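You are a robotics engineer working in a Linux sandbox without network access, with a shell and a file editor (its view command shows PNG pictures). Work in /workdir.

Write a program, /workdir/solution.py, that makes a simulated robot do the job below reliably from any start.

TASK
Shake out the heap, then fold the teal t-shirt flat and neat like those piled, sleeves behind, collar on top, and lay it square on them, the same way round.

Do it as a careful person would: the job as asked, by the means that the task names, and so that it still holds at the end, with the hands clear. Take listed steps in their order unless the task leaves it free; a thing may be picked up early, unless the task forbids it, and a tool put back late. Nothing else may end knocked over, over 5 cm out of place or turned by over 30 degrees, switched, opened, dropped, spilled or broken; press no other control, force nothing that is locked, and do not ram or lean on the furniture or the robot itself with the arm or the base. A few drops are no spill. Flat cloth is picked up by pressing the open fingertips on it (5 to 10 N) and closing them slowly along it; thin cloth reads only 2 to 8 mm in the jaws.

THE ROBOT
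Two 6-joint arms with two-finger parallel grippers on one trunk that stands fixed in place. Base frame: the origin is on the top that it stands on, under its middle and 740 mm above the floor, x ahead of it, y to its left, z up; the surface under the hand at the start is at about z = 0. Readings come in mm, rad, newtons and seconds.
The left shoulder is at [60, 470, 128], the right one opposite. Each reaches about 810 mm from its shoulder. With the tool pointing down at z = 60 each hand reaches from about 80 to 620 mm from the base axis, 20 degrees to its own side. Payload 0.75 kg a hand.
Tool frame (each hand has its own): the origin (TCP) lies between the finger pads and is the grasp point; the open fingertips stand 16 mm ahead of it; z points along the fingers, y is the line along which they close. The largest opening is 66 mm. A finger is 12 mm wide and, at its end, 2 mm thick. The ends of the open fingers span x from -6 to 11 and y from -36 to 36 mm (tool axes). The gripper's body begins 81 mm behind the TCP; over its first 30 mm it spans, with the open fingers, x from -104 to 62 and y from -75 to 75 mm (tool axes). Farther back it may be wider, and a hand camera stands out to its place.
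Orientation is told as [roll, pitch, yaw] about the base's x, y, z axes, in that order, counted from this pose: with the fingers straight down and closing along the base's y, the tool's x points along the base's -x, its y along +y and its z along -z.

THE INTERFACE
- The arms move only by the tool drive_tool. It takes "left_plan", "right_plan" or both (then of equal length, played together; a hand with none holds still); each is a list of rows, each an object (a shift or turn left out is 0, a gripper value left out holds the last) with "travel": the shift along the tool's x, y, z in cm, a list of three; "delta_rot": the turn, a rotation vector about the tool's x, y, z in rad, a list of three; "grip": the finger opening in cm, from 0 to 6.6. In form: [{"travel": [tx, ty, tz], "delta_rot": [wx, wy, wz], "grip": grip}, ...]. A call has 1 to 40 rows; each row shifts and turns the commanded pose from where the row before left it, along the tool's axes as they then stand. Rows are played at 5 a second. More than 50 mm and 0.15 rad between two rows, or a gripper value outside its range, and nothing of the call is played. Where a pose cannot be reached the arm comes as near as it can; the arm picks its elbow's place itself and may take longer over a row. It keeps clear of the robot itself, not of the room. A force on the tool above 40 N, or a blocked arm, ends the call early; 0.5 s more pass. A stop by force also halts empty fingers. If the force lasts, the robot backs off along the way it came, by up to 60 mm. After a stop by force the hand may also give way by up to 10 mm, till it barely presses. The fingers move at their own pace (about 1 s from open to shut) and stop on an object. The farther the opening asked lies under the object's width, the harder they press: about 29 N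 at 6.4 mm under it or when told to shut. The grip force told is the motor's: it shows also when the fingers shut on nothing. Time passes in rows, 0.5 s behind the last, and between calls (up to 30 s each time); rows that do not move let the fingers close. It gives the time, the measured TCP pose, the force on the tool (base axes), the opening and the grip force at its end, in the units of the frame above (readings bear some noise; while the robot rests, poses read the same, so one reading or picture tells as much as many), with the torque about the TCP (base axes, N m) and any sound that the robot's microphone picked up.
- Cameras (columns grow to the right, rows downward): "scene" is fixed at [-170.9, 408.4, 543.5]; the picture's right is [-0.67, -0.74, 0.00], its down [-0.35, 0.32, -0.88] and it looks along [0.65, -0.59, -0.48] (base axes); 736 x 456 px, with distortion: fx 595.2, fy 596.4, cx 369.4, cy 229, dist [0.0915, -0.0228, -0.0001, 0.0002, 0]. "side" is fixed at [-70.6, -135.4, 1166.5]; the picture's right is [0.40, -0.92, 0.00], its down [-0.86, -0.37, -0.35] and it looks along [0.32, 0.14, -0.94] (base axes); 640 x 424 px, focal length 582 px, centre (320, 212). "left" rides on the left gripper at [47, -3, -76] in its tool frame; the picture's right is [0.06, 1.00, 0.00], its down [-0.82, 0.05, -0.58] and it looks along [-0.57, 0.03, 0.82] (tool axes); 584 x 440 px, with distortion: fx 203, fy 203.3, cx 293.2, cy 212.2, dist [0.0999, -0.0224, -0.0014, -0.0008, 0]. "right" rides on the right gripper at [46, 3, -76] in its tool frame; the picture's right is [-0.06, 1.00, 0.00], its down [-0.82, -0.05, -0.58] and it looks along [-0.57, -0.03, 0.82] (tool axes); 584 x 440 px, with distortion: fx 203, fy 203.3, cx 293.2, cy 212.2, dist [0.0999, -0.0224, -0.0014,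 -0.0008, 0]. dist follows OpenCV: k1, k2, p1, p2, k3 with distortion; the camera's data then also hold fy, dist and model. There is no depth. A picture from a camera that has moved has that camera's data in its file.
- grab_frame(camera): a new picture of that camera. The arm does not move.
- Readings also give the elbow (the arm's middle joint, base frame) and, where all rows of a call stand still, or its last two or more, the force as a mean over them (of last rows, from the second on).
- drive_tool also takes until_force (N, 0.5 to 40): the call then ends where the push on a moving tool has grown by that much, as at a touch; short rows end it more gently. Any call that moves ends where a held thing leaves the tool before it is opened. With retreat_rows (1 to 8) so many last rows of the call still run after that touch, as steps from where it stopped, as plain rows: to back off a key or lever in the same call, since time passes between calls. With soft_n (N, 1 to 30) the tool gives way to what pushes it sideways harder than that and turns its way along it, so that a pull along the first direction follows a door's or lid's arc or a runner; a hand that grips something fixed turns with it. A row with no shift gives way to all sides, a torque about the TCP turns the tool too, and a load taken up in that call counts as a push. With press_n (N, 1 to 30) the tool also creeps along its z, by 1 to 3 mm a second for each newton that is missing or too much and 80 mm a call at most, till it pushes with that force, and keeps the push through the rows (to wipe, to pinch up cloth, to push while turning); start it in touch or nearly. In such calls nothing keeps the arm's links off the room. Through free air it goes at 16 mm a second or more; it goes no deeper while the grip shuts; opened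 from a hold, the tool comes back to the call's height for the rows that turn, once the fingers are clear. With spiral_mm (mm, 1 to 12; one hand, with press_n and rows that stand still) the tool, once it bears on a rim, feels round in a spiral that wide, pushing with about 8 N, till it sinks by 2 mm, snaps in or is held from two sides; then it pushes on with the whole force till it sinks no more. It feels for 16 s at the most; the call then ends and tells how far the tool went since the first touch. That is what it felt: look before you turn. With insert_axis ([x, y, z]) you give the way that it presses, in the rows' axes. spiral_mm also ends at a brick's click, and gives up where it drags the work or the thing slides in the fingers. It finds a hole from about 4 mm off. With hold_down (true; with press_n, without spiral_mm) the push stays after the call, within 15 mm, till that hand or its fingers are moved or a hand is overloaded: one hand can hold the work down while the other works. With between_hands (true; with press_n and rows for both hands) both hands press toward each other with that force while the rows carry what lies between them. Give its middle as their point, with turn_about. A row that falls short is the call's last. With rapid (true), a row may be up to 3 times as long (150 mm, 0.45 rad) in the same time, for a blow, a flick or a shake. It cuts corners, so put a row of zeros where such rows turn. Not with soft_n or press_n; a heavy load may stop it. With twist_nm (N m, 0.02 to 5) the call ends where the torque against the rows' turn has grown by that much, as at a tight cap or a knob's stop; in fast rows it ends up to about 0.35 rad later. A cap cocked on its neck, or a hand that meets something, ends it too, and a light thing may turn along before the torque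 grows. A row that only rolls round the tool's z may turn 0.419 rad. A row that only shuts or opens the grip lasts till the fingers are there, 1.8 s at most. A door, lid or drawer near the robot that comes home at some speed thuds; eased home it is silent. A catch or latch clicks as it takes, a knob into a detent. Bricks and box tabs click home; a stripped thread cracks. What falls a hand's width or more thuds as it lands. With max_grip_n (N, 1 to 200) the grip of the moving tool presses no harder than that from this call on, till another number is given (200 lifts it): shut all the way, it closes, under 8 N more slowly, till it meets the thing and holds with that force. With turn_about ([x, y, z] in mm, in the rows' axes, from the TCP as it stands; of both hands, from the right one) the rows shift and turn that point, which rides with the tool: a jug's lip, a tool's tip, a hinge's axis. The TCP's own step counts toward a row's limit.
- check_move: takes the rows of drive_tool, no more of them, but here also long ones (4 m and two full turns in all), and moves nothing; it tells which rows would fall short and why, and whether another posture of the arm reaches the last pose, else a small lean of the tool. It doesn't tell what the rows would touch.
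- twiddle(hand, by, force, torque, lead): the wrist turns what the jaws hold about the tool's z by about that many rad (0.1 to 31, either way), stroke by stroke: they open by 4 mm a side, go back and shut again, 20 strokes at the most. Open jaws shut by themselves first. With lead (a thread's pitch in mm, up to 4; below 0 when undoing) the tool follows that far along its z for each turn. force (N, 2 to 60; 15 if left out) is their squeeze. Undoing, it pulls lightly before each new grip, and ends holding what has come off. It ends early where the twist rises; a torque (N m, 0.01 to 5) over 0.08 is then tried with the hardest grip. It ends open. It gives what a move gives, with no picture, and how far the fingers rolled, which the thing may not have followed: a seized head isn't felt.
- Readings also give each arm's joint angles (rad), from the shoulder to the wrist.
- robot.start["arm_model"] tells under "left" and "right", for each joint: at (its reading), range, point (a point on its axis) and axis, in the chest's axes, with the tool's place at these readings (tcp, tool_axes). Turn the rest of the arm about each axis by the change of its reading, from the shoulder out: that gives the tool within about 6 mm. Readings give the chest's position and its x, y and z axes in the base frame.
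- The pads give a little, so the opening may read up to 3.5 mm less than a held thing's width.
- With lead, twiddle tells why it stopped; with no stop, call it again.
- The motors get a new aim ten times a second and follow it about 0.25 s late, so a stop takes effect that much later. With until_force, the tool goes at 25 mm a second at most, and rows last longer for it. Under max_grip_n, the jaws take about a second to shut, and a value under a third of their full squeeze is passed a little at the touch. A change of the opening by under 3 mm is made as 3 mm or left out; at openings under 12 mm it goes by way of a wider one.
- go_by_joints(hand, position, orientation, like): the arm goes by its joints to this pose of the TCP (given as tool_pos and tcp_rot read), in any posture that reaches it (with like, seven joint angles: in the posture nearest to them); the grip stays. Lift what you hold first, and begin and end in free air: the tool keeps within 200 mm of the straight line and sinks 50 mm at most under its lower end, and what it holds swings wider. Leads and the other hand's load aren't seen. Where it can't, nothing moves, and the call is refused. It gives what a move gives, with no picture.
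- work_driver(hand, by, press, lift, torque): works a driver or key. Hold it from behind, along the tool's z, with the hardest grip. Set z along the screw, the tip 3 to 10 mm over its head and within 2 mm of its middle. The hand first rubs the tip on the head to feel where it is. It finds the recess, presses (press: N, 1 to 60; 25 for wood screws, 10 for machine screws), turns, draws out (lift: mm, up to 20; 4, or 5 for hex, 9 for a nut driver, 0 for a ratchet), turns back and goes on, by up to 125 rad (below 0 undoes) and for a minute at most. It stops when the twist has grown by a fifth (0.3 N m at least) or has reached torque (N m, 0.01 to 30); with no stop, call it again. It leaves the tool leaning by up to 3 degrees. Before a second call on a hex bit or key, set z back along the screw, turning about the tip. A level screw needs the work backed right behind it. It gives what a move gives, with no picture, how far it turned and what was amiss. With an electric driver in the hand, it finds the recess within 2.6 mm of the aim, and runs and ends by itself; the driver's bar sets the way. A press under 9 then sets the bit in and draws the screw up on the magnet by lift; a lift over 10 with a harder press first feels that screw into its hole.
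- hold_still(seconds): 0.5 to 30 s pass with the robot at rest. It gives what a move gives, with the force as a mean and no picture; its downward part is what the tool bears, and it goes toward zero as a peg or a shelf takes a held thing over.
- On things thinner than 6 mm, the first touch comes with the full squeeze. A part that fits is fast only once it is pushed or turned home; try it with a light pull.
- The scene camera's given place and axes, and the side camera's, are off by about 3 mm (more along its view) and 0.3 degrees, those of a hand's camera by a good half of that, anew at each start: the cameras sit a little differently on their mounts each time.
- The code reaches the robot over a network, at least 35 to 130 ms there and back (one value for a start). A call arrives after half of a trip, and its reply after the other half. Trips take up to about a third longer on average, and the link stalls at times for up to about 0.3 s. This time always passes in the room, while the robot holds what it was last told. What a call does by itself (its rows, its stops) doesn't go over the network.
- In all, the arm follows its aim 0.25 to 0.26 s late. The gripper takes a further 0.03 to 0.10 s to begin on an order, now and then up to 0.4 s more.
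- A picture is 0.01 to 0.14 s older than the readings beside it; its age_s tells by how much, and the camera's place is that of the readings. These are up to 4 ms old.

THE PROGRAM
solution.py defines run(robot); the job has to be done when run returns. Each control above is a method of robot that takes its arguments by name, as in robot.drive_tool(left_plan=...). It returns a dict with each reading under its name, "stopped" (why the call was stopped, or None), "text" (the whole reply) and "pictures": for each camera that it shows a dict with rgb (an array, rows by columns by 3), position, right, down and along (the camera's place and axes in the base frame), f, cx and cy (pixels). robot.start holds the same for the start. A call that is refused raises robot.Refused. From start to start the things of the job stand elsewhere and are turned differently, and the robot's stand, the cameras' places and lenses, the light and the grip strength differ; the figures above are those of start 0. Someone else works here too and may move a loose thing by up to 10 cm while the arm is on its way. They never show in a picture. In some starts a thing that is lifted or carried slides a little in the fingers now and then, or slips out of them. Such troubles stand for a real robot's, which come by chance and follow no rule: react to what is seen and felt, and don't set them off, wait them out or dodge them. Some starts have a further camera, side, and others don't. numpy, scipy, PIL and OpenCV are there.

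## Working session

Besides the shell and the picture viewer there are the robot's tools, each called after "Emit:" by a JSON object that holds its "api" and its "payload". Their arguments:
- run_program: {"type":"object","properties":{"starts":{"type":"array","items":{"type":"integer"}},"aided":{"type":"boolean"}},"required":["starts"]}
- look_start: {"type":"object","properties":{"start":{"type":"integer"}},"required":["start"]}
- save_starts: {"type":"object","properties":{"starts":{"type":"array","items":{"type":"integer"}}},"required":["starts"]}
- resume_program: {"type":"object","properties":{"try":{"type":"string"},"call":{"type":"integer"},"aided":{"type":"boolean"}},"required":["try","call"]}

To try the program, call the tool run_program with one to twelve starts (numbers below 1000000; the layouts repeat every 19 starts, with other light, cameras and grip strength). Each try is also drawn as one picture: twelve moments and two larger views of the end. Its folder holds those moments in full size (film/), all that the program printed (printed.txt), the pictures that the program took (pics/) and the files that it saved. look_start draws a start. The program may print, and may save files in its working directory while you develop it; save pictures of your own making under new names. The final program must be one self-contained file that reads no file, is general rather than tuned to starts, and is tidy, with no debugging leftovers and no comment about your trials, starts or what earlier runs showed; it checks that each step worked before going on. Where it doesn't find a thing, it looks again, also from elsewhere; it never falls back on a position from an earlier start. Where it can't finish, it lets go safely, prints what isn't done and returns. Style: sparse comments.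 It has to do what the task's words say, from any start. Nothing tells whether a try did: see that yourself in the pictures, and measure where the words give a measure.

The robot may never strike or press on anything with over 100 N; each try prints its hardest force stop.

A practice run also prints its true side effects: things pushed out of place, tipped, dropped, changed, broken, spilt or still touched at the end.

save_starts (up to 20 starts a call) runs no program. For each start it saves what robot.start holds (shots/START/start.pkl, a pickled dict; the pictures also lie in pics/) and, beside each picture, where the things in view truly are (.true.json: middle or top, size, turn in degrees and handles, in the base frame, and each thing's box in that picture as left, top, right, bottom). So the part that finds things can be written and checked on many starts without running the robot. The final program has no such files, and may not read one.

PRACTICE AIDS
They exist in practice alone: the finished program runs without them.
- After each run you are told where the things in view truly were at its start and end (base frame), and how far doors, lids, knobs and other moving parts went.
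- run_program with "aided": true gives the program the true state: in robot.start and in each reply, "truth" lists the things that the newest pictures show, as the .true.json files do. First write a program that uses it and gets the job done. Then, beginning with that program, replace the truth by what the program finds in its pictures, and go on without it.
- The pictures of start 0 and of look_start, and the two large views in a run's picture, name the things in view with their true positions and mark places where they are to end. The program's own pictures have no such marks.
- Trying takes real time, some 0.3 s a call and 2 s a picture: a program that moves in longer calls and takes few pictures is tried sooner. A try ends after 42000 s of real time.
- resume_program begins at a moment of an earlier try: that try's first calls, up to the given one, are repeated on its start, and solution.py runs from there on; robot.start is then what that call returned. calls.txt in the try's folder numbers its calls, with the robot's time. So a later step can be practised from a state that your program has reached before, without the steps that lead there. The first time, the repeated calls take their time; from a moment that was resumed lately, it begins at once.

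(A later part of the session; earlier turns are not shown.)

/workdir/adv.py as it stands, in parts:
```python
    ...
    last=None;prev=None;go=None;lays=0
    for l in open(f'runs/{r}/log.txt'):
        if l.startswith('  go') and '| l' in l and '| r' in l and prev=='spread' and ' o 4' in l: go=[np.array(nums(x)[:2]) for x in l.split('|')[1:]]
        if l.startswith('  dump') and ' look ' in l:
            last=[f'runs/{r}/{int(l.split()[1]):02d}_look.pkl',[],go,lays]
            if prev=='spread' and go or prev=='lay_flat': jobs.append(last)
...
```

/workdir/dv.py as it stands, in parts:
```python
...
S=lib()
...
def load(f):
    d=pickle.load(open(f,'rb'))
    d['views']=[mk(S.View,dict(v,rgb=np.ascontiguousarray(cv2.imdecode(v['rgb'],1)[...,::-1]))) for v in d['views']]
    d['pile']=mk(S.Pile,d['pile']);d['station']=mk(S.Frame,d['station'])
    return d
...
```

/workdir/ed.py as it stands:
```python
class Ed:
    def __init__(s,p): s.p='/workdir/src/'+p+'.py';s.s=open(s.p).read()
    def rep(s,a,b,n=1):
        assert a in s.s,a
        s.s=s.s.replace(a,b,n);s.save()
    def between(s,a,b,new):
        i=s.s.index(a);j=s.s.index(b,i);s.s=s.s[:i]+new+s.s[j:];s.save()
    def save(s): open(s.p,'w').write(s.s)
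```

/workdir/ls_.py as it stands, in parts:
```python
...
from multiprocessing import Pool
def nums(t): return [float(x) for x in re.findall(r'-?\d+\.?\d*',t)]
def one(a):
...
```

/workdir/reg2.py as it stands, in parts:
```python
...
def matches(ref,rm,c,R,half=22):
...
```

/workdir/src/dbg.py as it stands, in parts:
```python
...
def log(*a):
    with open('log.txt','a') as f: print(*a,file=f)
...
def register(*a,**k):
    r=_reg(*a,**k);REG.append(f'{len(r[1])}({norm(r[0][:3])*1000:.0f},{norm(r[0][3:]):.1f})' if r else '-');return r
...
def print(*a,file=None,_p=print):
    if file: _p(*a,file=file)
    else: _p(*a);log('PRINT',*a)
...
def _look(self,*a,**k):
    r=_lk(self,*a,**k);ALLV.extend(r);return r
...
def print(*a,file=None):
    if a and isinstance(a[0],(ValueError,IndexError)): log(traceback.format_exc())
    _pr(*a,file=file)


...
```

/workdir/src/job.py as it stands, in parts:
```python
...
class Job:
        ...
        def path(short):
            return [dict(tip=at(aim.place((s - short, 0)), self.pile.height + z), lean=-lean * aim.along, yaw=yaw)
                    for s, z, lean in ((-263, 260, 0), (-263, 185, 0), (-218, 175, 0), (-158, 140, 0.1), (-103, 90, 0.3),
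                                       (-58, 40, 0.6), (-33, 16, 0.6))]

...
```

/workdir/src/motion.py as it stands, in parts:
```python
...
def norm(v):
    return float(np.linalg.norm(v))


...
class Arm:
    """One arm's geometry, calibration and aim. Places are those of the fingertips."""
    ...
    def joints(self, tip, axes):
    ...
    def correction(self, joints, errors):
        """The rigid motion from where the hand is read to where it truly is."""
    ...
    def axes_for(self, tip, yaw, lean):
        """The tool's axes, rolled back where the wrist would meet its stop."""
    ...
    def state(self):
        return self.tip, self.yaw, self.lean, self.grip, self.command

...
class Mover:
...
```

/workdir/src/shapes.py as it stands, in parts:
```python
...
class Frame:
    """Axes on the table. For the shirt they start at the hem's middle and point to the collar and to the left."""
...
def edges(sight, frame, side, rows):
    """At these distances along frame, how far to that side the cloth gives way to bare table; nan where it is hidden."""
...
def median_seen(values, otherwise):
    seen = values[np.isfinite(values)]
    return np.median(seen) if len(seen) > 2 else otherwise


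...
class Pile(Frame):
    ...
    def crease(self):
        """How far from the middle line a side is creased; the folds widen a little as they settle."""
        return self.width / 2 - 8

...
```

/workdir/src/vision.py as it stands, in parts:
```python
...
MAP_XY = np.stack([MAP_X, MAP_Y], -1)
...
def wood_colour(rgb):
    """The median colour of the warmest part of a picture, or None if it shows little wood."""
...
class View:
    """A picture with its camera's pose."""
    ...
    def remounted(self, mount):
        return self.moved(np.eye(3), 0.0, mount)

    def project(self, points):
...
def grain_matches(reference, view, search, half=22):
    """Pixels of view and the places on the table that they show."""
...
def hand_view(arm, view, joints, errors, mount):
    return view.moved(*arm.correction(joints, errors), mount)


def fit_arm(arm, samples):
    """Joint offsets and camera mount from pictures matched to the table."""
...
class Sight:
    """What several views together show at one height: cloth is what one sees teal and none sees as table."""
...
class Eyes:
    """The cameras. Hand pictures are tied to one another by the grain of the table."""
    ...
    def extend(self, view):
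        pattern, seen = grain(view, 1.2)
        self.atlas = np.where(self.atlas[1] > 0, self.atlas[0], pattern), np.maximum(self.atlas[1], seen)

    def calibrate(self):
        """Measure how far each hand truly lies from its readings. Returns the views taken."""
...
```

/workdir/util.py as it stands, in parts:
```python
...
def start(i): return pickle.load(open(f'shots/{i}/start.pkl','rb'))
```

```bash
cd /workdir; cat > hd.py <<'E'
from dv import *
import re
def nums(t): return [float(x) for x in re.findall(r'-?\d+\.?\d*',t)]
np.set_printoptions(precision=0,suppress=True,linewidth=200)
for r in sys.argv[1:]:
    for l in open(f'runs/{r}/log.txt'):
        if l.startswith('  dump') and ' look ' in l: last=f'runs/{r}/{int(l.split()[1]):02d}_look.pkl';before=None
        if l.startswith('> crease_excess'):
            n=nums(l.split('Frame')[1]);fr=S.Frame(n[:2],np.radians(n[2]));side=int(n[3])
        if l.startswith('  dump') and ' hold ' in l:
            if before is None: d=load(last);before=S.Sight(d['views'],d['height'],d['pile'])
            d=load(f'runs/{r}/{int(l.split()[1]):02d}_hold.pkl');res=[]
            for vs in (d['views'],d['views'][:1],d['views'][1:2],d['views'][2:]):
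                if not vs: continue
                s=S.Sight(vs,7.,d['pile'],2.5)
                sl=S.edges(s,fr,-side,S.CHEST_ROWS)-S.edges(before,fr,-side,S.CHEST_ROWS);cr=S.edges(s,fr,side,S.CHEST_ROWS)-d['pile'].crease()
                res.append('sl %4.0f(%2d) cr %4.0f(%2d)'%(S.median_seen(sl,np.nan),np.isfinite(sl).sum(),S.median_seen(cr,np.nan),np.isfinite(cr).sum()))
            print(r[4:],l.split()[1],side,*res,sep=' | ')
E
python hd.py 043_start134 043_start119 043_start127 043_start114 043_start120 043_start121 043_start124 043_start118
```

```text
start134 | 6 | 1 | sl  nan( 0) cr   15(22) | sl  nan( 0) cr  nan( 0) | sl  nan( 0) cr   15(22)
start134 | 7 | 1 | sl  nan( 0) cr    7(24) | sl  nan( 0) cr  nan( 0) | sl  nan( 0) cr    7(24)
start134 | 8 | 1 | sl  nan( 0) cr    1(26) | sl  nan( 0) cr  nan( 0) | sl  nan( 0) cr    1(26)
start134 | 10 | -1 | sl  -20(14) cr   29(23) | sl  nan( 0) cr  nan( 0) | sl  -20(14) cr   29(23)
start134 | 11 | -1 | sl  -22(15) cr   23(23) | sl  nan( 0) cr  nan( 0) | sl  -22(15) cr   23(23)
start134 | 12 | -1 | sl  -22(13) cr   21(24) | sl  nan( 0) cr  nan( 0) | sl  -22(13) cr   21(24)
start134 | 13 | -1 | sl  -20( 9) cr   16(24) | sl  nan( 0) cr  nan( 0) | sl  -20( 9) cr   16(24)
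start119 | 6 | 1 | sl    0(25) cr   -2(27) | sl  nan( 1) cr   -2(22) | sl    0(24) cr  -14( 5)
start119 | 9 | -1 | sl  -16(28) cr   18(25) | sl  -18(21) cr  nan( 0) | sl  -16(18) cr   18(25)
start127 | 6 | 1 | sl  nan( 0) cr   33(28) | sl  nan( 0) cr  nan( 0) | sl  nan( 0) cr   33(28)
start127 | 7 | 1 | sl  nan( 0) cr   17(28) | sl  nan( 0) cr  nan( 0) | sl  nan( 0) cr   17(28)
start127 | 8 | 1 | sl  nan( 0) cr   11(28) | sl  nan( 0) cr  nan( 0) | sl  nan( 0) cr   11(28)
start127 | 10 | -1 | sl  nan( 0) cr   18(26) | sl  nan( 0) cr  nan( 0) | sl  nan( 0) cr   18(26)
start127 | 11 | -1 | sl   -6( 7) cr   11(27) | sl  nan( 0) cr  nan( 0) | sl   -6( 7) cr   11(27)
start127 | 12 | -1 | sl   -6( 7) cr   11(27) | sl  nan( 0) cr  nan( 0) | sl   -6( 7) cr   11(27)
start127 | 13 | -1 | sl   -6( 7) cr    9(27) | sl  nan( 0) cr  nan( 0) | sl   -6( 7) cr    9(27)
start127 | 14 | -1 | sl   -6( 7) cr    9(27) | sl  nan( 0) cr  nan( 0) | sl   -6( 7) cr    9(27)
start127 | 15 | -1 | sl   -6( 8) cr    7(26) | sl  nan( 0) cr  nan( 0) | sl   -6( 8) cr    7(26)
start114 | 6 | 1 | sl    0(14) cr    8(26) | sl  nan( 0) cr    8(20) | sl    0(14) cr   24( 5) | sl   -2(14) cr    4(18)
start114 | 7 | 1 | sl    0(14) cr    2(27) | sl  nan( 0) cr    6(14) | sl    0(14) cr   16( 4) | sl   -2(14) cr   -4(14)
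start114 | 9 | -1 | sl   -5(16) cr   14(28) | sl   -4( 3) cr  nan( 0) | sl   -5(16) cr   21(26) | sl  nan( 2) cr   10(26)
start114 | 10 | -1 | sl   -4(16) cr    8(28) | sl   -4( 3) cr  nan( 0) | sl   -4(15) cr   16(26) | sl  nan( 1) cr    4(26)
start114 | 26 | 1 | sl    2(14) cr   15(28) | sl  nan( 0) cr   16(22) | sl    2(14) cr  nan( 0) | sl    0(14) cr    8(15)
start114 | 27 | 1 | sl    2(14) cr    2(26) | sl  nan( 0) cr    4(11) | sl    2(14) cr    0( 9) | sl    0(14) cr   -4(12)
start114 | 28 | 1 | sl    2(14) cr   -2(26) | sl  nan( 0) cr    2( 5) | sl    2(14) cr  nan( 2) | sl    0(14) cr   -8(12)
start114 | 30 | -1 | sl  -12(17) cr   12(28) | sl  -12( 6) cr  nan( 0) | sl  -12(16) cr   20(27) | sl  nan( 2) cr   10(26)
start120 | 6 | 1 | sl  -16( 6) cr    7(28) | sl  nan( 0) cr  nan( 0) | sl  nan( 0) cr    7(21) | sl  -16( 6) cr    5(28)
start120 | 9 | -1 | sl  -12( 9) cr    3(27) | sl  nan( 0) cr  nan( 0) | sl  nan( 0) cr    5(22) | sl  -12( 5) cr   -1(22)
start121 | 6 | 1 | sl    0(19) cr   12(28) | sl  nan( 0) cr   14(25) | sl    0(19) cr   24( 9) | sl    0(18) cr   12(15)
start121 | 7 | 1 | sl    2(19) cr    2(27) | sl  nan( 0) cr   10(18) | sl    0(19) cr   12(10) | sl    0(18) cr   -2(23)
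start121 | 10 | -1 | sl   -6(28) cr   18(28) | sl   -6(24) cr  nan( 0) | sl   -4( 7) cr   20(21) | sl   -8(13) cr   12(11)
start121 | 11 | -1 | sl   -4(27) cr   14(28) | sl   -8(27) cr  nan( 0) | sl   -4(15) cr   14(23) | sl   -6(13) cr    8(11)
start121 | 12 | -1 | sl   -4(26) cr    6(28) | sl   -6(26) cr  nan( 0) | sl   -4(15) cr    8(23) | sl   -6(11) cr   -2(11)
start124 | 6 | 1 | sl   -2(28) cr   15(21) | sl  nan( 0) cr   15(15) | sl    0(13) cr  nan( 0) | sl   -2(28) cr   13(16)
start124 | 7 | 1 | sl    0(28) cr    5(19) | sl   44( 3) cr    5(11) | sl    0(13) cr  nan( 0) | sl   -2(28) cr    3(17)
start124 | 8 | 1 | sl    0(28) cr    3(18) | sl   32( 6) cr    3(11) | sl    2(13) cr  nan( 0) | sl   -2(28) cr    1(17)
start124 | 11 | -1 | sl   -2(26) cr   19(28) | sl   -2(11) cr  nan( 0) | sl   -2(13) cr   17(25) | sl   -6(11) cr   19(10)
start124 | 12 | -1 | sl   -2(25) cr    5(25) | sl   -2(12) cr  nan( 0) | sl   -2(17) cr    7(21) | sl   -6(10) cr   -2(12)
start118 | 8 | 1 | sl   -4(27) cr   10(27) | sl   31( 4) cr   16(19) | sl   -6(12) cr  nan( 0) | sl   -8(23) cr    8(22)
start118 | 9 | 1 | sl   -3(26) cr   10(28) | sl   28( 7) cr   18(16) | sl   -4(10) cr  nan( 0) | sl   -8(24) cr    8(23)
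start118 | 10 | 1 | sl   -2(27) cr    6(28) | sl   19(12) cr   14(15) | sl   -4(11) cr  nan( 0) | sl   -8(22) cr    4(24)
start118 | 11 | 1 | sl   -2(26) cr    4(28) | sl   20(14) cr   10(13) | sl   -4(11) cr  nan( 0) | sl   -8(21) cr    2(25)
start118 | 14 | -1 | sl   -6(23) cr   12(20) | sl   -6(23) cr  nan( 0) | sl   -6(14) cr   12(19) | sl   -8(11) cr  nan( 0)
start118 | 15 | -1 | sl   -6(23) cr    8(22) | sl   -6(23) cr  nan( 0) | sl   -6(17) cr    8(20) | sl   -6(10) cr  nan( 1)
```

```bash
cd /workdir; cat > rg.py <<'E'
import glob,re,sys,numpy as np
for r in sorted(f for a in sys.argv[1:] for f in glob.glob('runs/'+a)):
    L=[l for l in open(r+'/log.txt') if l.startswith('  reg')][1:]
    v=np.array([[float(x) for x in m] for l in L for m in re.findall(r'(\d+)\((\d+),([\d.]+)\)',l)])
    print(r[5:],len(v),'rot',np.percentile(v[:,1],[50,90,100]).round(),'shift',np.percentile(v[:,2],[50,90,100]).round(),'big',[tuple(x.astype(int).tolist()) for x in v if x[1]>25 or x[2]>14][:8])
E
python rg.py '043*' '039*'
```

```text
039_start100 43 rot [ 7. 26. 34.] shift [ 4. 10. 17.] big [(12, 27, 2), (27, 32, 16), (27, 33, 16), (29, 34, 17), (13, 29, 11)]
039_start102 40 rot [ 3.  7. 24.] shift [ 1.  3. 13.] big []
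039_start105 45 rot [ 6. 11. 13.] shift [2. 5. 6.] big []
039_start106 40 rot [2. 4. 5.] shift [1. 2. 2.] big []
039_start110 89 rot [ 7. 15. 18.] shift [ 2.  9. 13.] big []
039_start111 45 rot [ 7. 12. 16.] shift [4. 7. 9.] big []
039_start113 37 rot [ 6. 11. 15.] shift [ 2.  5. 10.] big []
039_start115 96 rot [ 5. 10. 17.] shift [ 2.  4. 11.] big []
039_start95 85 rot [ 3.  8. 16.] shift [ 2.  4. 13.] big []
039_start97 35 rot [  5.  15. 121.] shift [ 4. 10. 44.] big [(40, 35, 21), (31, 36, 22), (13, 121, 43)]
039_start98 81 rot [ 6.  9. 21.] shift [2. 5. 6.] big []
039_start99 110 rot [ 3.  5. 13.] shift [1. 3. 6.] big []
043_start114 87 rot [ 4. 10. 28.] shift [ 2.  5. 28.] big [(56, 24, 14), (12, 24, 27), (60, 28, 16), (18, 16, 26)]
043_start117 73 rot [ 6.  9. 15.] shift [ 2.  5. 13.] big []
043_start118 53 rot [3. 6. 9.] shift [2. 2. 4.] big []
043_start119 40 rot [ 7. 28. 37.] shift [ 5. 17. 24.] big [(68, 37, 23), (69, 20, 20), (20, 29, 16), (67, 29, 13), (65, 28, 20), (59, 30, 21)]
043_start120 33 rot [ 7. 10. 18.] shift [ 3.  5. 18.] big [(39, 18, 18)]
043_start121 35 rot [4. 6. 9.] shift [1. 3. 3.] big []
043_start123 50 rot [3. 6. 9.] shift [2. 3. 4.] big []
043_start124 36 rot [ 7. 11. 14.] shift [2. 4. 7.] big []
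043_start127 44 rot [ 4. 11. 22.] shift [ 3.  6. 18.] big [(60, 22, 17)]
043_start128 122 rot [ 4. 12. 21.] shift [ 2.  4. 19.] big [(52, 20, 14), (20, 12, 18)]
043_start129 44 rot [ 7. 12. 24.] shift [3. 7. 8.] big []
043_start134 99 rot [ 8. 15. 83.] shift [ 5. 10. 42.] big [(39, 50, 41), (59, 83, 42), (85, 68, 36), (50, 49, 36), (47, 37, 34), (40, 45, 33), (43, 45, 40), (71, 22, 17)]
```

```bash
cd /workdir; cat reg3.py | head -40; ls runs/043_start134/pics | head -8; cat runs/043_start134/pics/$(ls runs/043_start134/pics | grep left.json | sed -n 12p); sed -n 30,36p runs/043_start134/calls.txt
```

```text
from reg import *
import sys
J=[0,1,3,4,5,6]
def fk(M,q):
    R=np.eye(3);t=np.zeros(3);ax=[];pt=[]
    for j in J:
        a=np.array(M['axis'][j]);p=np.array(M['point'][j])+[0,0,128.1]
        ax.append(R@a);pt.append(R@p+t)
        r=Rot.from_rotvec(a*(q[j]-M['at'][j])).as_matrix()
        t=R@(p-r@p)+t;R=R@r
    return np.array(ax),np.array(pt),R@(np.array(M['tcp'])+[0,0,128.1])+t
def corr(ax,pt,tcp,x,mode):
    # x: 6 offsets, 4 sag, 3 base shift
    com=[(pt[1]+pt[2])/2,(pt[2]+pt[4])/2,(pt[4]*.6+tcp*.4)];ms=[.8,.9,.9]
    tq=[sum(m*np.cross(c-pt[j],[0,0,-9.81e-3])@ax[j] for c,m in list(zip(com,ms))[k:]) for j,k in((1,0),(2,1),(3,2),(4,2))]
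    d=x[:6].copy()
    if mode: d[1:5]+=x[6:10]*np.array(tq)
    R=np.eye(3);t=np.zeros(3)
    for a,p,e in zip(ax,pt,d):
        r=Rot.from_rotvec(a*e).as_matrix();t=R@(p-r@p)+t;R=R@r
    return R,t+x[10:13]
for st in (14,4,10,8):
  model,out=pickle.load(open(f'v/reg{st}.pkl','rb'))
  for n in('left','right'):
    O=[o for o in out if o[0]==n];F=[fk(model[n],o[1][n+'_joint angles']) for o in O]
    def cam(i,x,mode):
        R,t=corr(*F[i],x,mode);c=dict(O[i][2]);B=np.array([c['right'],c['down'],c['along']]).T
        c['position']=R@(c['position']+B@x[16:19])+t
        B=R@B@Rot.from_rotvec(x[13:16]).as_matrix();c['right'],c['down'],c['along']=B.T
        return c
    sig=np.r_[[.03]*6,[.003,.005,.02,.02],[4]*3,[.004]*3,[1.5]*3]
    for mode,idx in((0,range(len(O))),(1,range(len(O))),(1,range(1,6))):
        f=lambda x,I=idx:np.concatenate([(proj(cam(i,x,mode),O[i][3][2])-O[i][3][1]).ravel()/np.sqrt(len(O[i][3][1])/6)/1.0 for i in I]+[x/sig])
        x=least_squares(f,np.zeros(19),x_scale=sig).x
        e=[np.sqrt(((proj(cam(i,x,mode),O[i][3][2])-O[i][3][1])**2).sum(1).mean()) for i in range(len(O))]
        te=np.array([(lambda R,t:R@O[i][4]+t-O[i][4]-O[i][5])(*corr(*F[i],x,mode)) for i in range(len(O))])
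        print(st,n,mode,len(idx),'px',np.round(np.median(e),2),np.round(max(e),2),'off',np.degrees(x[:6]).round(1),'sag',np.degrees(x[6:10]).round(2),'b',x[10:13].round(1),'tipres',np.median(abs(te),0).round(1))
000_left.json
000_left.png
000_right.json
000_right.png
000_scene.json
000_scene.png
000_side.json
000_side.png
{"position": [168.9, 180.0, 410.7], "right": [0.9273, 0.3696, -0.0589], "down": [0.2558, -0.5111, 0.8206], "along": [0.2732, -0.7759, -0.5685], "f": 203.0, "cx": 293.2, "cy": 212.2, "fy": 203.3, "dist": [0.0999, -0.0224, -0.0014, -0.0008, 0], "model": "radial", "age_s": 0.08}30 51.2 s drive_tool
31 51.3 s grab_frame
32 58.9 s drive_tool
33 59.7 s go_by_joints
34 59.8 s grab_frame
35 60.3 s grab_frame
36 63.4 s drive_tool
```

```bash
cd /workdir; cp -r src old/src_043; python - <<'E'
from ed import Ed
e=Ed('vision')
e.between('def register(','def hand_view(','''def register(reference, view, searches=(22, 8, 4), spread=(0.08, 20.0)):
    """The change of view's pose that lays its table pattern on the reference, with the matches."""
    mount, scale = np.zeros(6), np.repeat(spread, 3)

    def misfit(x):
        off = (view.remounted(x).project(points) - pixels).ravel() / tolerance
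        return np.r_[tolerance * np.sign(off) * np.sqrt(np.log1p(off**2) * 20 / len(pixels)), x / scale]

    for search in searches:
        found = grain_matches(reference, view.remounted(mount), search)
        if found is None:
            return None
        pixels, points = found
        for tolerance in (8, 3, 1.5) if search > 4 else (1,):
            mount = least_squares(misfit, mount, x_scale=scale).x
    good = np.linalg.norm(view.remounted(mount).project(points) - pixels, axis=1) < 2.0
    if good.sum() < 12 or good.mean() < 0.6:
        return None
    return mount, pixels[good], points[good]


''')
E
cat > rh.py <<'E'
from fake import *
import json,types
from multiprocessing import Pool
O=types.ModuleType('O');exec(''.join(open(f'old/src_043/{n}.py').read() for n in ('motion','vision')),O.__dict__)
s0=pickle.load(open('shots/0/start.pkl','rb'))
def one(run):
    st=pickle.load(open(f'runs/{run}/state.pkl','rb'));arms={n:S.Arm(n,s0) for n in('left','right')};rel={}
    for (n,a),(e,m) in zip(arms.items(),st['arms']):
        a.errors,a.mount=e,m;v=S.View(s0['pictures'][n]);tip,ax=a.reading;rel[n]=(ax.T@(v.position-tip),ax.T@v.axes)
    atlas=tuple(x.astype(np.float32) for x in st['atlas']);out=[]
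    for f in sorted(glob.glob(f'runs/{run}/pics/*.json')):
        k,n=os.path.basename(f)[:-5].split('_')[:2]
        if n not in arms or not 34<int(k)<260: continue
        p=json.load(open(f));p['rgb']=cv2.imread(f[:-5]+'.png')[...,::-1];c=S.wood_colour(p['rgb'])
        v=S.View(p,S.WOOD/c if c is not None else 1.);a=arms[n];ax=v.axes@rel[n][1].T;tip=v.position-ax@rel[n][0]
        v=S.hand_view(a,v,a.joints(tip,ax),a.errors,a.mount)
        r=[M.register(atlas,v,(8,4),(0.01,3.0)) for M in (O,S)]
        P=np.pad(S.MAP_XY[::10,::10].reshape(-1,2),((0,0),(0,1)));px=v.project(P);P=P[(px>0).all(1)&(px<(584,440)).all(1)&(np.linalg.norm(P[:,:2]-v.position[:2],axis=1)<1.3*v.position[2])]
        def shift(m):
            w=v.remounted(m);d=(P-v.position)@v.axes@w.axes.T;return w.position[:2]-d[:,:2]*w.position[2]/d[:,2:]-P[:,:2]
        t=[('%3d(%3.0f,%4.1f) moves %4.1f/%4.1f'%(len(x[1]),1000*S.norm(x[0][:3]),S.norm(x[0][3:]),*np.percentile(np.linalg.norm(shift(x[0]),axis=1),[50,100])) if x else '-'.ljust(30)) for x in r]
        diff=np.linalg.norm(shift(r[0][0])-shift(r[1][0]),axis=1).max() if all(r) else 99*(any(r))
        if any(r): out.append((diff,f'{run} {k} {n:5} {t[0]} | {t[1]} diff {diff:.1f}'))
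    return out
for out in Pool(2).map(one,sys.argv[1:]):
    print(len(out),'median diff',np.median([d for d,_ in out]).round(1));[print(t) for d,t in out if d>4]
E
time python rh.py 043_start134 043_start119 039_start97 039_start100 043_start114 043_start127
```

```text
51 median diff 2.3
043_start134 035 left   51( 41,19.1) moves  3.0/13.0 |  50(  3, 1.4) moves  2.7/ 3.9 diff 11.1
043_start134 040 right 151( 12, 6.8) moves  1.4/ 7.2 | 145(  4, 2.7) moves  1.6/ 4.0 diff 5.2
043_start134 064 right 107( 12, 7.0) moves  1.3/ 6.0 | 104(  4, 2.4) moves  1.3/ 3.9 diff 4.8
043_start134 088 right 103( 11, 9.3) moves  3.1/ 7.2 | 101(  5, 4.2) moves  1.3/ 5.6 diff 5.7
043_start134 094 left   39( 50,38.1) moves  9.8/22.3 |  40(  6, 2.7) moves  5.6/ 8.6 diff 22.7
043_start134 095 right  67( 10, 7.1) moves  5.1/ 7.9 |  66(  7, 3.0) moves  3.2/ 7.6 diff 4.3
043_start134 118 left   65( 81,41.4) moves 10.9/33.6 |  55(  6, 2.1) moves  5.6/ 9.8 diff 25.5
043_start134 149 left   92( 65,35.5) moves 10.0/24.0 |  64(  7, 2.5) moves  5.6/10.1 diff 21.4
043_start134 153 left   60( 11,10.6) moves  5.1/ 8.5 |  59(  3, 3.9) moves  5.4/ 8.5 diff 5.6
043_start134 181 right  79( 13, 6.6) moves  1.4/ 7.0 |  81(  5, 1.9) moves  1.5/ 4.5 diff 4.1
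043_start134 226 left   35( 10,10.7) moves  5.2/ 6.7 |  32(  3, 4.6) moves  5.7/ 9.1 diff 6.3
043_start134 245 left   53(  9, 9.4) moves  3.9/ 8.7 |  41(  4, 5.3) moves  2.6/ 4.0 diff 4.7
043_start134 252 right  21(  5, 9.0) moves  8.7/14.7 |  22(  8, 6.5) moves  8.2/15.5 diff 4.1
38 median diff 1.4
043_start119 071 left   51( 25,16.7) moves  3.9/ 7.7 |  59(  5, 0.9) moves  2.3/ 4.7 diff 6.4
043_start119 091 left   50(  5, 8.8) moves  4.7/12.2 |  45(  4, 1.1) moves  1.4/ 3.6 diff 9.7
043_start119 107 right  68( 28,12.4) moves  2.7/12.6 |  57(  3, 2.5) moves  1.3/ 2.5 diff 13.6
043_start119 112 left   64( 26,18.2) moves  3.8/ 9.0 |  68(  6, 5.2) moves  2.8/ 6.4 diff 9.2
043_start119 124 left   56( 31,21.7) moves  4.4/11.2 |  61(  8, 5.6) moves  3.6/ 8.6 diff 13.4
043_start119 143 left   80( 13,10.9) moves  4.9/ 7.9 |  82(  6, 4.9) moves  3.1/ 8.4 diff 4.1
043_start119 154 left   76( 16,12.1) moves  4.4/ 7.8 |  80(  6, 4.7) moves  2.8/ 7.4 diff 4.4
34 median diff 2.0
039_start97 036 left   68( 13, 6.5) moves  1.6/ 5.9 |  69(  5, 2.4) moves  0.9/ 3.1 diff 4.3
039_start97 044 left   15( 27, 5.3) moves  6.4/18.1 |  16( 21, 3.3) moves  5.1/11.0 diff 8.5
039_start97 138 left  124( 10, 5.2) moves  1.8/ 9.0 | 116(  3, 2.2) moves  1.6/ 4.2 diff 4.9
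039_start97 175 left  127(  9, 5.2) moves  1.9/ 8.5 | 124(  4, 2.4) moves  1.7/ 3.8 diff 4.8
039_start97 200 right  77( 15, 9.6) moves  3.0/ 9.7 |  73(  5, 2.5) moves  1.9/ 4.9 diff 5.4
039_start97 224 left   30( 35,21.3) moves  5.7/13.8 |  35(  8, 3.1) moves  2.8/ 5.3 diff 17.9
039_start97 247 left  -                              |  25(  3, 3.9) moves  4.1/ 4.9 diff 99.0
039_start97 254 left   15( 34,11.0) moves  4.8/17.7 | -                              diff 99.0
41 median diff 1.5
039_start100 068 left   63( 18, 6.8) moves  4.1/14.3 |  62(  8, 1.7) moves  2.3/ 7.3 diff 7.0
039_start100 075 left   13( 26, 3.3) moves  5.5/ 9.3 | -                              diff 99.0
039_start100 139 left   25( 35,17.5) moves  3.8/18.7 |  23(  2, 3.3) moves  3.5/ 5.2 diff 20.6
039_start100 142 left   27( 36,18.1) moves  3.9/19.2 |  23(  3, 3.3) moves  3.7/ 5.4 diff 21.5
039_start100 145 left   30( 37,18.5) moves  3.9/19.8 |  25(  3, 3.1) moves  3.7/ 5.5 diff 22.6
039_start100 189 left   12( 70,26.0) moves 18.2/52.7 | -                              diff 99.0
039_start100 205 left   71( 24,10.1) moves  2.1/ 8.9 |  72(  8, 3.2) moves  1.5/ 5.2 diff 4.5
40 median diff 0.6
043_start114 178 left   52( 39,21.0) moves  4.6/16.1 |  48(  6, 4.3) moves  2.5/ 5.0 diff 14.1
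043_start114 221 left  -                              |  17(  5, 3.3) moves  2.5/ 4.2 diff 99.0
043_start114 245 right -                              |  16( 20, 9.0) moves 12.4/16.7 diff 99.0
42 median diff 1.2
043_start127 063 left   62( 16,11.2) moves  9.0/18.1 |  68(  7, 2.6) moves  2.3/ 4.8 diff 14.4
043_start127 067 left   68( 12, 5.8) moves  5.1/10.5 |  66(  9, 1.8) moves  2.9/ 7.0 diff 5.6
043_start127 090 left   23( 18,12.4) moves 10.0/22.0 | -                              diff 99.0
043_start127 093 left   43(  6, 2.1) moves  5.1/ 8.4 |  43(  4, 1.6) moves  3.4/ 5.2 diff 4.3
043_start127 158 left   29(  7, 9.8) moves  4.6/11.0 |  20(  6, 0.8) moves  3.0/ 7.2 diff 14.9
043_start127 171 left   41( 24,19.0) moves  6.6/23.1 |  32(  3, 2.4) moves  4.1/ 5.4 diff 27.4
043_start127 187 left   74( 10, 6.6) moves  3.6/ 6.1 |  70(  6, 2.3) moves  2.2/ 6.5 diff 5.6
real	1m48.116s
user	3m18.601s
sys	0m7.490s
```

```bash
cd /workdir; cat > ch.py <<'E'
"""offline calibration from a run's pictures; with and without the side camera"""
from fake import *
import json,types
from multiprocessing import Pool
np.set_printoptions(precision=1,suppress=True,linewidth=200)
O=types.ModuleType('O');exec(''.join(open(f'old/src_043/{n}.py').read() for n in ('motion','vision')),O.__dict__)
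s0=pickle.load(open('shots/0/start.pkl','rb'))
def calib(M,run,side):
    fs=sorted(glob.glob(f'runs/{run}/pics/*.json'));fs=[f for f in fs if not os.path.basename(f).startswith('000')]
    class R:
        start=s0;Refused=KeyError
        def grab_frame(s,camera):
            f=next(f for f in fs if f.endswith(camera+'.json'));fs.remove(f)
            p=json.load(open(f));p['rgb']=cv2.imread(f[:-5]+'.png')[...,::-1]
            if camera in rel:
                v=M.View(p);ax=v.axes@rel[camera][1].T;arms[camera].reading=(v.position-ax@rel[camera][0],ax)
            return dict(pictures={camera:p})
    m=M.Mover(R());m.go=lambda *a,**k:None;arms={a.name:a for a in m.arms};rel={}
    for n,a in arms.items():
        v=M.View(s0['pictures'][n]);tip,ax=a.reading;rel[n]=(ax.T@(v.position-tip),ax.T@v.axes)
    e=M.Eyes(m)
    if not side: e.overhead=[]
    views=e.calibrate();out=[]
    for a in m.arms:
        for x,y,yaw in ((60,150,-1.5),(380,200,-1.5),(380,0,-1.5),(400,-100,0),(300,0,0)):
            tip=np.array([x,y*a.side,0.]);ax=a.axes_for(tip,yaw*a.side,np.zeros(2));r,t=a.correction(a.joints(tip,ax),a.errors);out.append(r@tip+t-tip)
    return np.array(out),len(views),e
def one(run):
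    r={(M.__name__,side):calib(M,run,side)[:2] for M in (O,S) for side in (1,0)};ref=r['O',1][0];t=run
    for k,(v,n) in r.items():
        if k==('O',1): t+=f' n{n}';continue
        d=v-ref;mean=d.mean(0);t+=f' | {k} n{n} mean {mean} rest {abs(d-mean).max(0)}'
    return t
if __name__=='__main__':
    for t in Pool(2).imap(one,sys.argv[1:]): print(t,flush=True)
E
python - <<'E'
from ed import Ed
e=Ed('vision')
e.between('        for _ in range(2):\n            views = []','        return fixed + (views','''        for spread in ((0.08, 20.0), (0.015, 4.0)):
            views = []
            for arm in arms:
                samples = []
                for view, joints in shots[arm]:
                    guess = hand_view(arm, view, joints, arm.errors, arm.mount)
                    found = register(self.atlas, guess, (22, 8, 4), spread)
                    if found:
                        samples.append((view, joints, *found[1:]))
                        views.append(guess.remounted(found[0]))
                fit_arm(arm, samples)
        for view in views:
            self.extend(view)
''')
e.rep('def register(reference, view, searches=(22, 8, 4), spread=(0.08, 20.0)):','def register(reference, view, searches, spread):')
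E
time python ch.py 043_start114 043_start117 043_start118 043_start120 043_start121 043_start123 043_start124 043_start129 039_start115 039_start97
```

```text
043_start114 n18 | ('O', 0) n17 mean [8.5 2.3 0.2] rest [0.8 1.2 0.3] | ('S', 1) n18 mean [-0.  -0.1 -0.1] rest [0.1 0.4 0.2] | ('S', 0) n17 mean [8.7 2.5 0.1] rest [0.8 1.2 0.9]
043_start117 n18 | ('O', 0) n17 mean [-1.4  0.3  1.7] rest [2.4 2.2 0.5] | ('S', 1) n17 mean [ 0.2 -0.3  0.2] rest [0.3 0.5 0.2] | ('S', 0) n16 mean [-1.6 -0.1  1.9] rest [2.4 2.6 0.8]
043_start118 n18 | ('O', 0) n16 mean [-1.9 -4.4  1.4] rest [0.9 1.1 0.4] | ('S', 1) n18 mean [ 0.1  0.  -0. ] rest [0.2 0.3 0.1] | ('S', 0) n17 mean [-1.9 -4.4  1.4] rest [0.7 1.3 0.4]
043_start120 n17 | ('O', 0) n17 mean [ 9.2 -2.6 -0.5] rest [1.1 2.9 1.1] | ('S', 1) n17 mean [ 0.4 -0.4  0.1] rest [1.6 1.1 0.4] | ('S', 0) n15 mean [ 9.  -3.3  0.5] rest [0.9 3.  1.1]
043_start121 n18 | ('O', 0) n16 mean [-3.  -1.4  0. ] rest [1.7 2.2 1.7] | ('S', 1) n18 mean [ 0.1 -0.1 -0.4] rest [0.6 0.4 0.6] | ('S', 0) n14 mean [-3.8 -1.4 -1.1] rest [2.1 2.  0.4]
043_start123 n17 | ('O', 0) n17 mean [ 1.3  3.6 -0.9] rest [1.5 0.9 1.2] | ('S', 1) n18 mean [-0.6 -0.7 -0.8] rest [1.6 2.4 1.1] | ('S', 0) n16 mean [ 1.2  3.5 -1.3] rest [1.4 0.6 1.2]
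043_start124 n18 | ('O', 0) n17 mean [ 0.9 -6.3  0.3] rest [1.5 1.6 0.2] | ('S', 1) n18 mean [ 0.1  0.  -0.1] rest [0.1 0.3 0.1] | ('S', 0) n17 mean [ 1.7 -6.   0.2] rest [2.3 2.  0.9]
043_start129 n18 | ('O', 0) n17 mean [ 0.8 -6.2 -0.2] rest [1.3 1.7 1.2] | ('S', 1) n16 mean [ 0.5 -0.1  0.4] rest [1.1 2.1 1.9] | ('S', 0) n17 mean [ 0.1 -6.5  1. ] rest [2.  0.7 2.3]
039_start115 n18 | ('O', 0) n14 mean [ 0.1 -1.1 -3.5] rest [2.9 3.1 3.6] | ('S', 1) n17 mean [ 0.2 -0.2  0.5] rest [0.5 1.1 0.8] | ('S', 0) n17 mean [-2.3 -0.8 -1.8] rest [3.2 2.3 1. ]
039_start97 n17 | ('O', 0) n17 mean [1.6 7.9 0.9] rest [2.2 1.8 1.7] | ('S', 1) n16 mean [-0.1 -0.6  0.7] rest [0.3 0.6 1.2] | ('S', 0) n17 mean [0.7 8.1 0.7] rest [1.  0.9 1.8]
real	8m18.907s
user	15m45.417s
sys	0m26.341s
```

```bash
cd /workdir; python fv.py 1.1 7 043_start129 043_start118 043_start121
```

```text
(no output)
```

View /workdir/v/a.png

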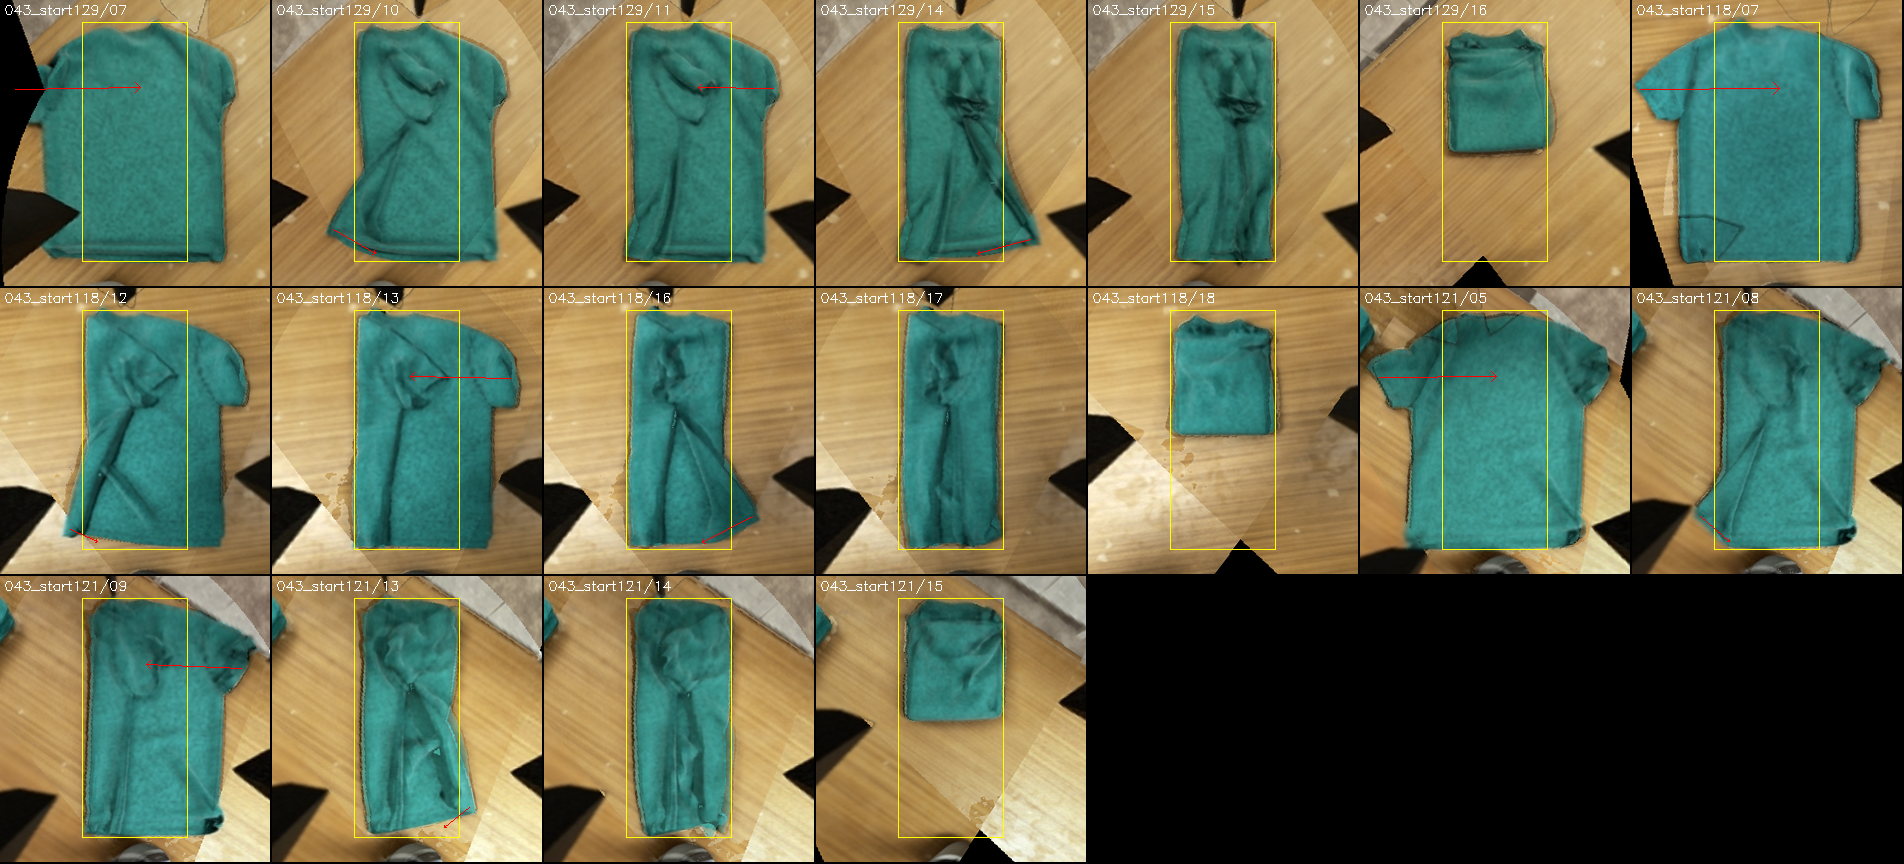

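```bash
cd /workdir; sed -n '/^> stack/,$p' runs/043_start129/log.txt | cut -c1-220 | head -60; ls runs/043_start129/film runs/043_start129/pics | tail -40 | tr '\n' ' '
```

```text
> stack call 204 [Frame([290.7 -31.6],2.9), False]
> packet_frame call 204 [Frame([290.7 -31.6],2.9)]
> observe call 204 [[400.6 -26. ], 12.00]
  go 205 t315 real 3670  | l [287. 139. 360.] e [ -1.  -3. -13.] F [ 1. -0. -7.] o 65.5 | r [ 279. -185.  360.] e [  4.   7. -10.] F [ 2.  2. -3.] o 66.0
  BYJOINTS left
    316.2 None [  0.   -3.1 -11. ]
< observe Sight(36192,white 0)
  dump 16 look calls 209
< packet_frame Frame([286.  -37.7],3.5)
> find_pile call 209 [3 views, [-116.1  308.3]]
> view_closely call 209 [[-116.1  308.3]]
  reg 165(10,6.7) 151(2,1.0)
  go 210 t322 real 3680  | l [-36. 306. 290.] e [ 2.  3. -1.] F [-2. -6.  7.] o 65.5
  reg 84(8,6.3)
  go 213 t326 real 3686  | l [-133.  366.  290.] e [-0. -0. -5.] F [ 6.  1. -7.] o 65.5
< view_closely 4 views
  dump 17 close calls 215
< find_pile 4 views
> pinch call 215 [{left:G([308.9 -36.3],4,sp 2.5)}]
< plan_grasps [{left:{yaw:-1.51, lean:[0. 0.], grip:66.00}}, 5.02]
  reg 119(15,6.4)
  go 216 t333 real 3695  | l [309. -36. 135.] e [-2.  2. -8.] F [-10.  20.  -4.] o 65.5 | r [ 290. -410.  300.] e [-1. -3. -1.] F [7. 0. 3.] o 66.0
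  reg 49(6,2.4)
  go 219 t335 real 3699  | l [309. -36.  40.] e [-3.  0. -2.] F [ 1. -1.  4.] o 65.5
  go 220 t336 real 3723  | l [309. -36.  -6.] e [-0. -2. 10.] F [  6. -12.  17.] o 65.0
  go 221 t340 real 3867  | l [309. -36.  -6.] e [10.  1.  9.] F [  8. -13.  16.] o 6.5
  go 222 t343 real 3987  | l [416. -30. 290.] e [  1.  -7. -32.] F [ 2. -3. -5.] o 5.8
  go 223 t349 real 4210  | l [-192.  115.  295.] e [ 2. -2. -7.] F [ 10.  14. -13.] o 5.5
  reg 58(12,8.1)
  go 226 t354 real 4396  | l [-105.  328.   51.] e [ 3. -0. -2.] F [ 2.  2. -1.] o 5.8
  go 227 t356 real 4461  | l [-94. 355. 161.] e [ 4.  2. -6.] F [ 1. -3. -7.] o 27.8
> smooth call 227 [[-20, -65, -80]]
< plan_grasps [{left:{yaw:-1.96, lean:[0. 0.], grip:12.00}}, 2.05]
  go 228 t359 real 4464  | l [-137.  249.  140.] e [ 2.  2. -6.] F [ 5.  7. -5.] o 11.8
  go 229 t361 real 4482  | l [-137.  249.   57.] e [ 2.  0. -1.] F [-1. -2.  6.] o 11.8
  go 230 t364 real 4607  | l [-137.  249.  140.] e [  3.   2. -11.] F [-1.  1. -7.] o 66.0
< plan_grasps [{left:{yaw:-1.96, lean:[0. 0.], grip:12.00}}, 1.78]
  go 231 t366 real 4620  | l [-154.  208.  140.] e [ 3.  3. -5.] F [ 5.  7. -2.] o 12.5
  go 232 t367 real 4639  | l [-154.  208.   57.] e [ 2.  0. -0.] F [-0. -2.  4.] o 12.5
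  go 233 t368 real 4666  | l [-154.  208.   53.] e [2. 0. 0.] F [-1. -2.  5.] o 12.5
  go 234 t369 real 4694  | l [-154.  208.   49.] e [ 1. -0.  1.] F [ 0. -1.  6.] o 12.5
  go 235 t372 real 4834  | l [-154.  208.  140.] e [  2.   2. -14.] F [-1.  0. -6.] o 65.8
< plan_grasps [{left:{yaw:-1.96, lean:[0. 0.], grip:12.00}}, 1.71]
  go 236 t373 real 4842  | l [-160.  194.  140.] e [ 3.  2. -7.] F [ 6.  8. -4.] o 12.2
  go 237 t374 real 4852  | l [-160.  194.   57.] e [ 2. -0. -1.] F [-0. -2.  6.] o 12.2
  go 238 t375 real 4874  | l [-160.  194.   53.] e [ 2. -1. -2.] F [-1. -1.  6.] o 12.2
  go 239 t376 real 4894  | l [-160.  194.   49.] e [ 2. -1. -2.] F [-2. -2.  5.] o 12.2
  go 240 t377 real 4919  | l [-160.  194.   45.] e [ 2. -0. -1.] F [-2. -1.  6.] o 12.2
  go 241 t380 real 5028  | l [-160.  194.  140.] e [  3.   3. -13.] F [-1. -0. -7.] o 66.0
> review call 241 []
> faults call 241 []
> view_closely call 241 [[-129.4  268. ]]
  go 242 t382 real 5035  | l [-23. 299. 290.] e [ 2. -1. -9.] F [-2. -2. -6.] o 66.0
  reg 53(10,6.4)
  go 245 t386 real 5040  | l [-157.  332.  290.] e [ 1.  1. -5.] F [ 6.  2. -8.] o 66.0
< view_closely 4 views
  dump 18 close calls 247
  reg 95(14,7.1)
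  go 248 t390 real 5046  | l [-44. 257. 250.] e [-2. -1. -1.] F [-1. -0.  2.] o 66.0
< faults [True, []]
230_left.json 230_left.png 231_right.json 231_right.png 232_side.json 232_side.png 238_left.json 238_left.png 239_right.json 239_right.png 240_side.json 240_side.png 242_left.json 242_left.png 243_side.json 243_side.png 245_left.json 245_left.png 246_side.json 246_side.png 249_left.json 249_left.png 250_side.json 250_side.png 256_left.json 256_left.png 257_side.json 257_side.png 277_left.json 277_left.png 278_side.json 278_side.png 280_left.json 280_left.png 281_side.json 281_side.png 283_left.json 283_left.png 284_side.json 284_side.png 
```

```bash
cd /workdir; python - <<'E'
import cv2,numpy as np,glob
d='runs/043_start129/pics/'
ims=[cv2.imread(d+n+'.png') for n in('256_left','257_side','277_left','280_left','283_left','284_side')]
ims=[cv2.resize(i,(620,440)) for i in ims]
cv2.imwrite('v/a.png',np.vstack([np.hstack(ims[:3]),np.hstack(ims[3:])]))
E
```

```text
(no output)
```

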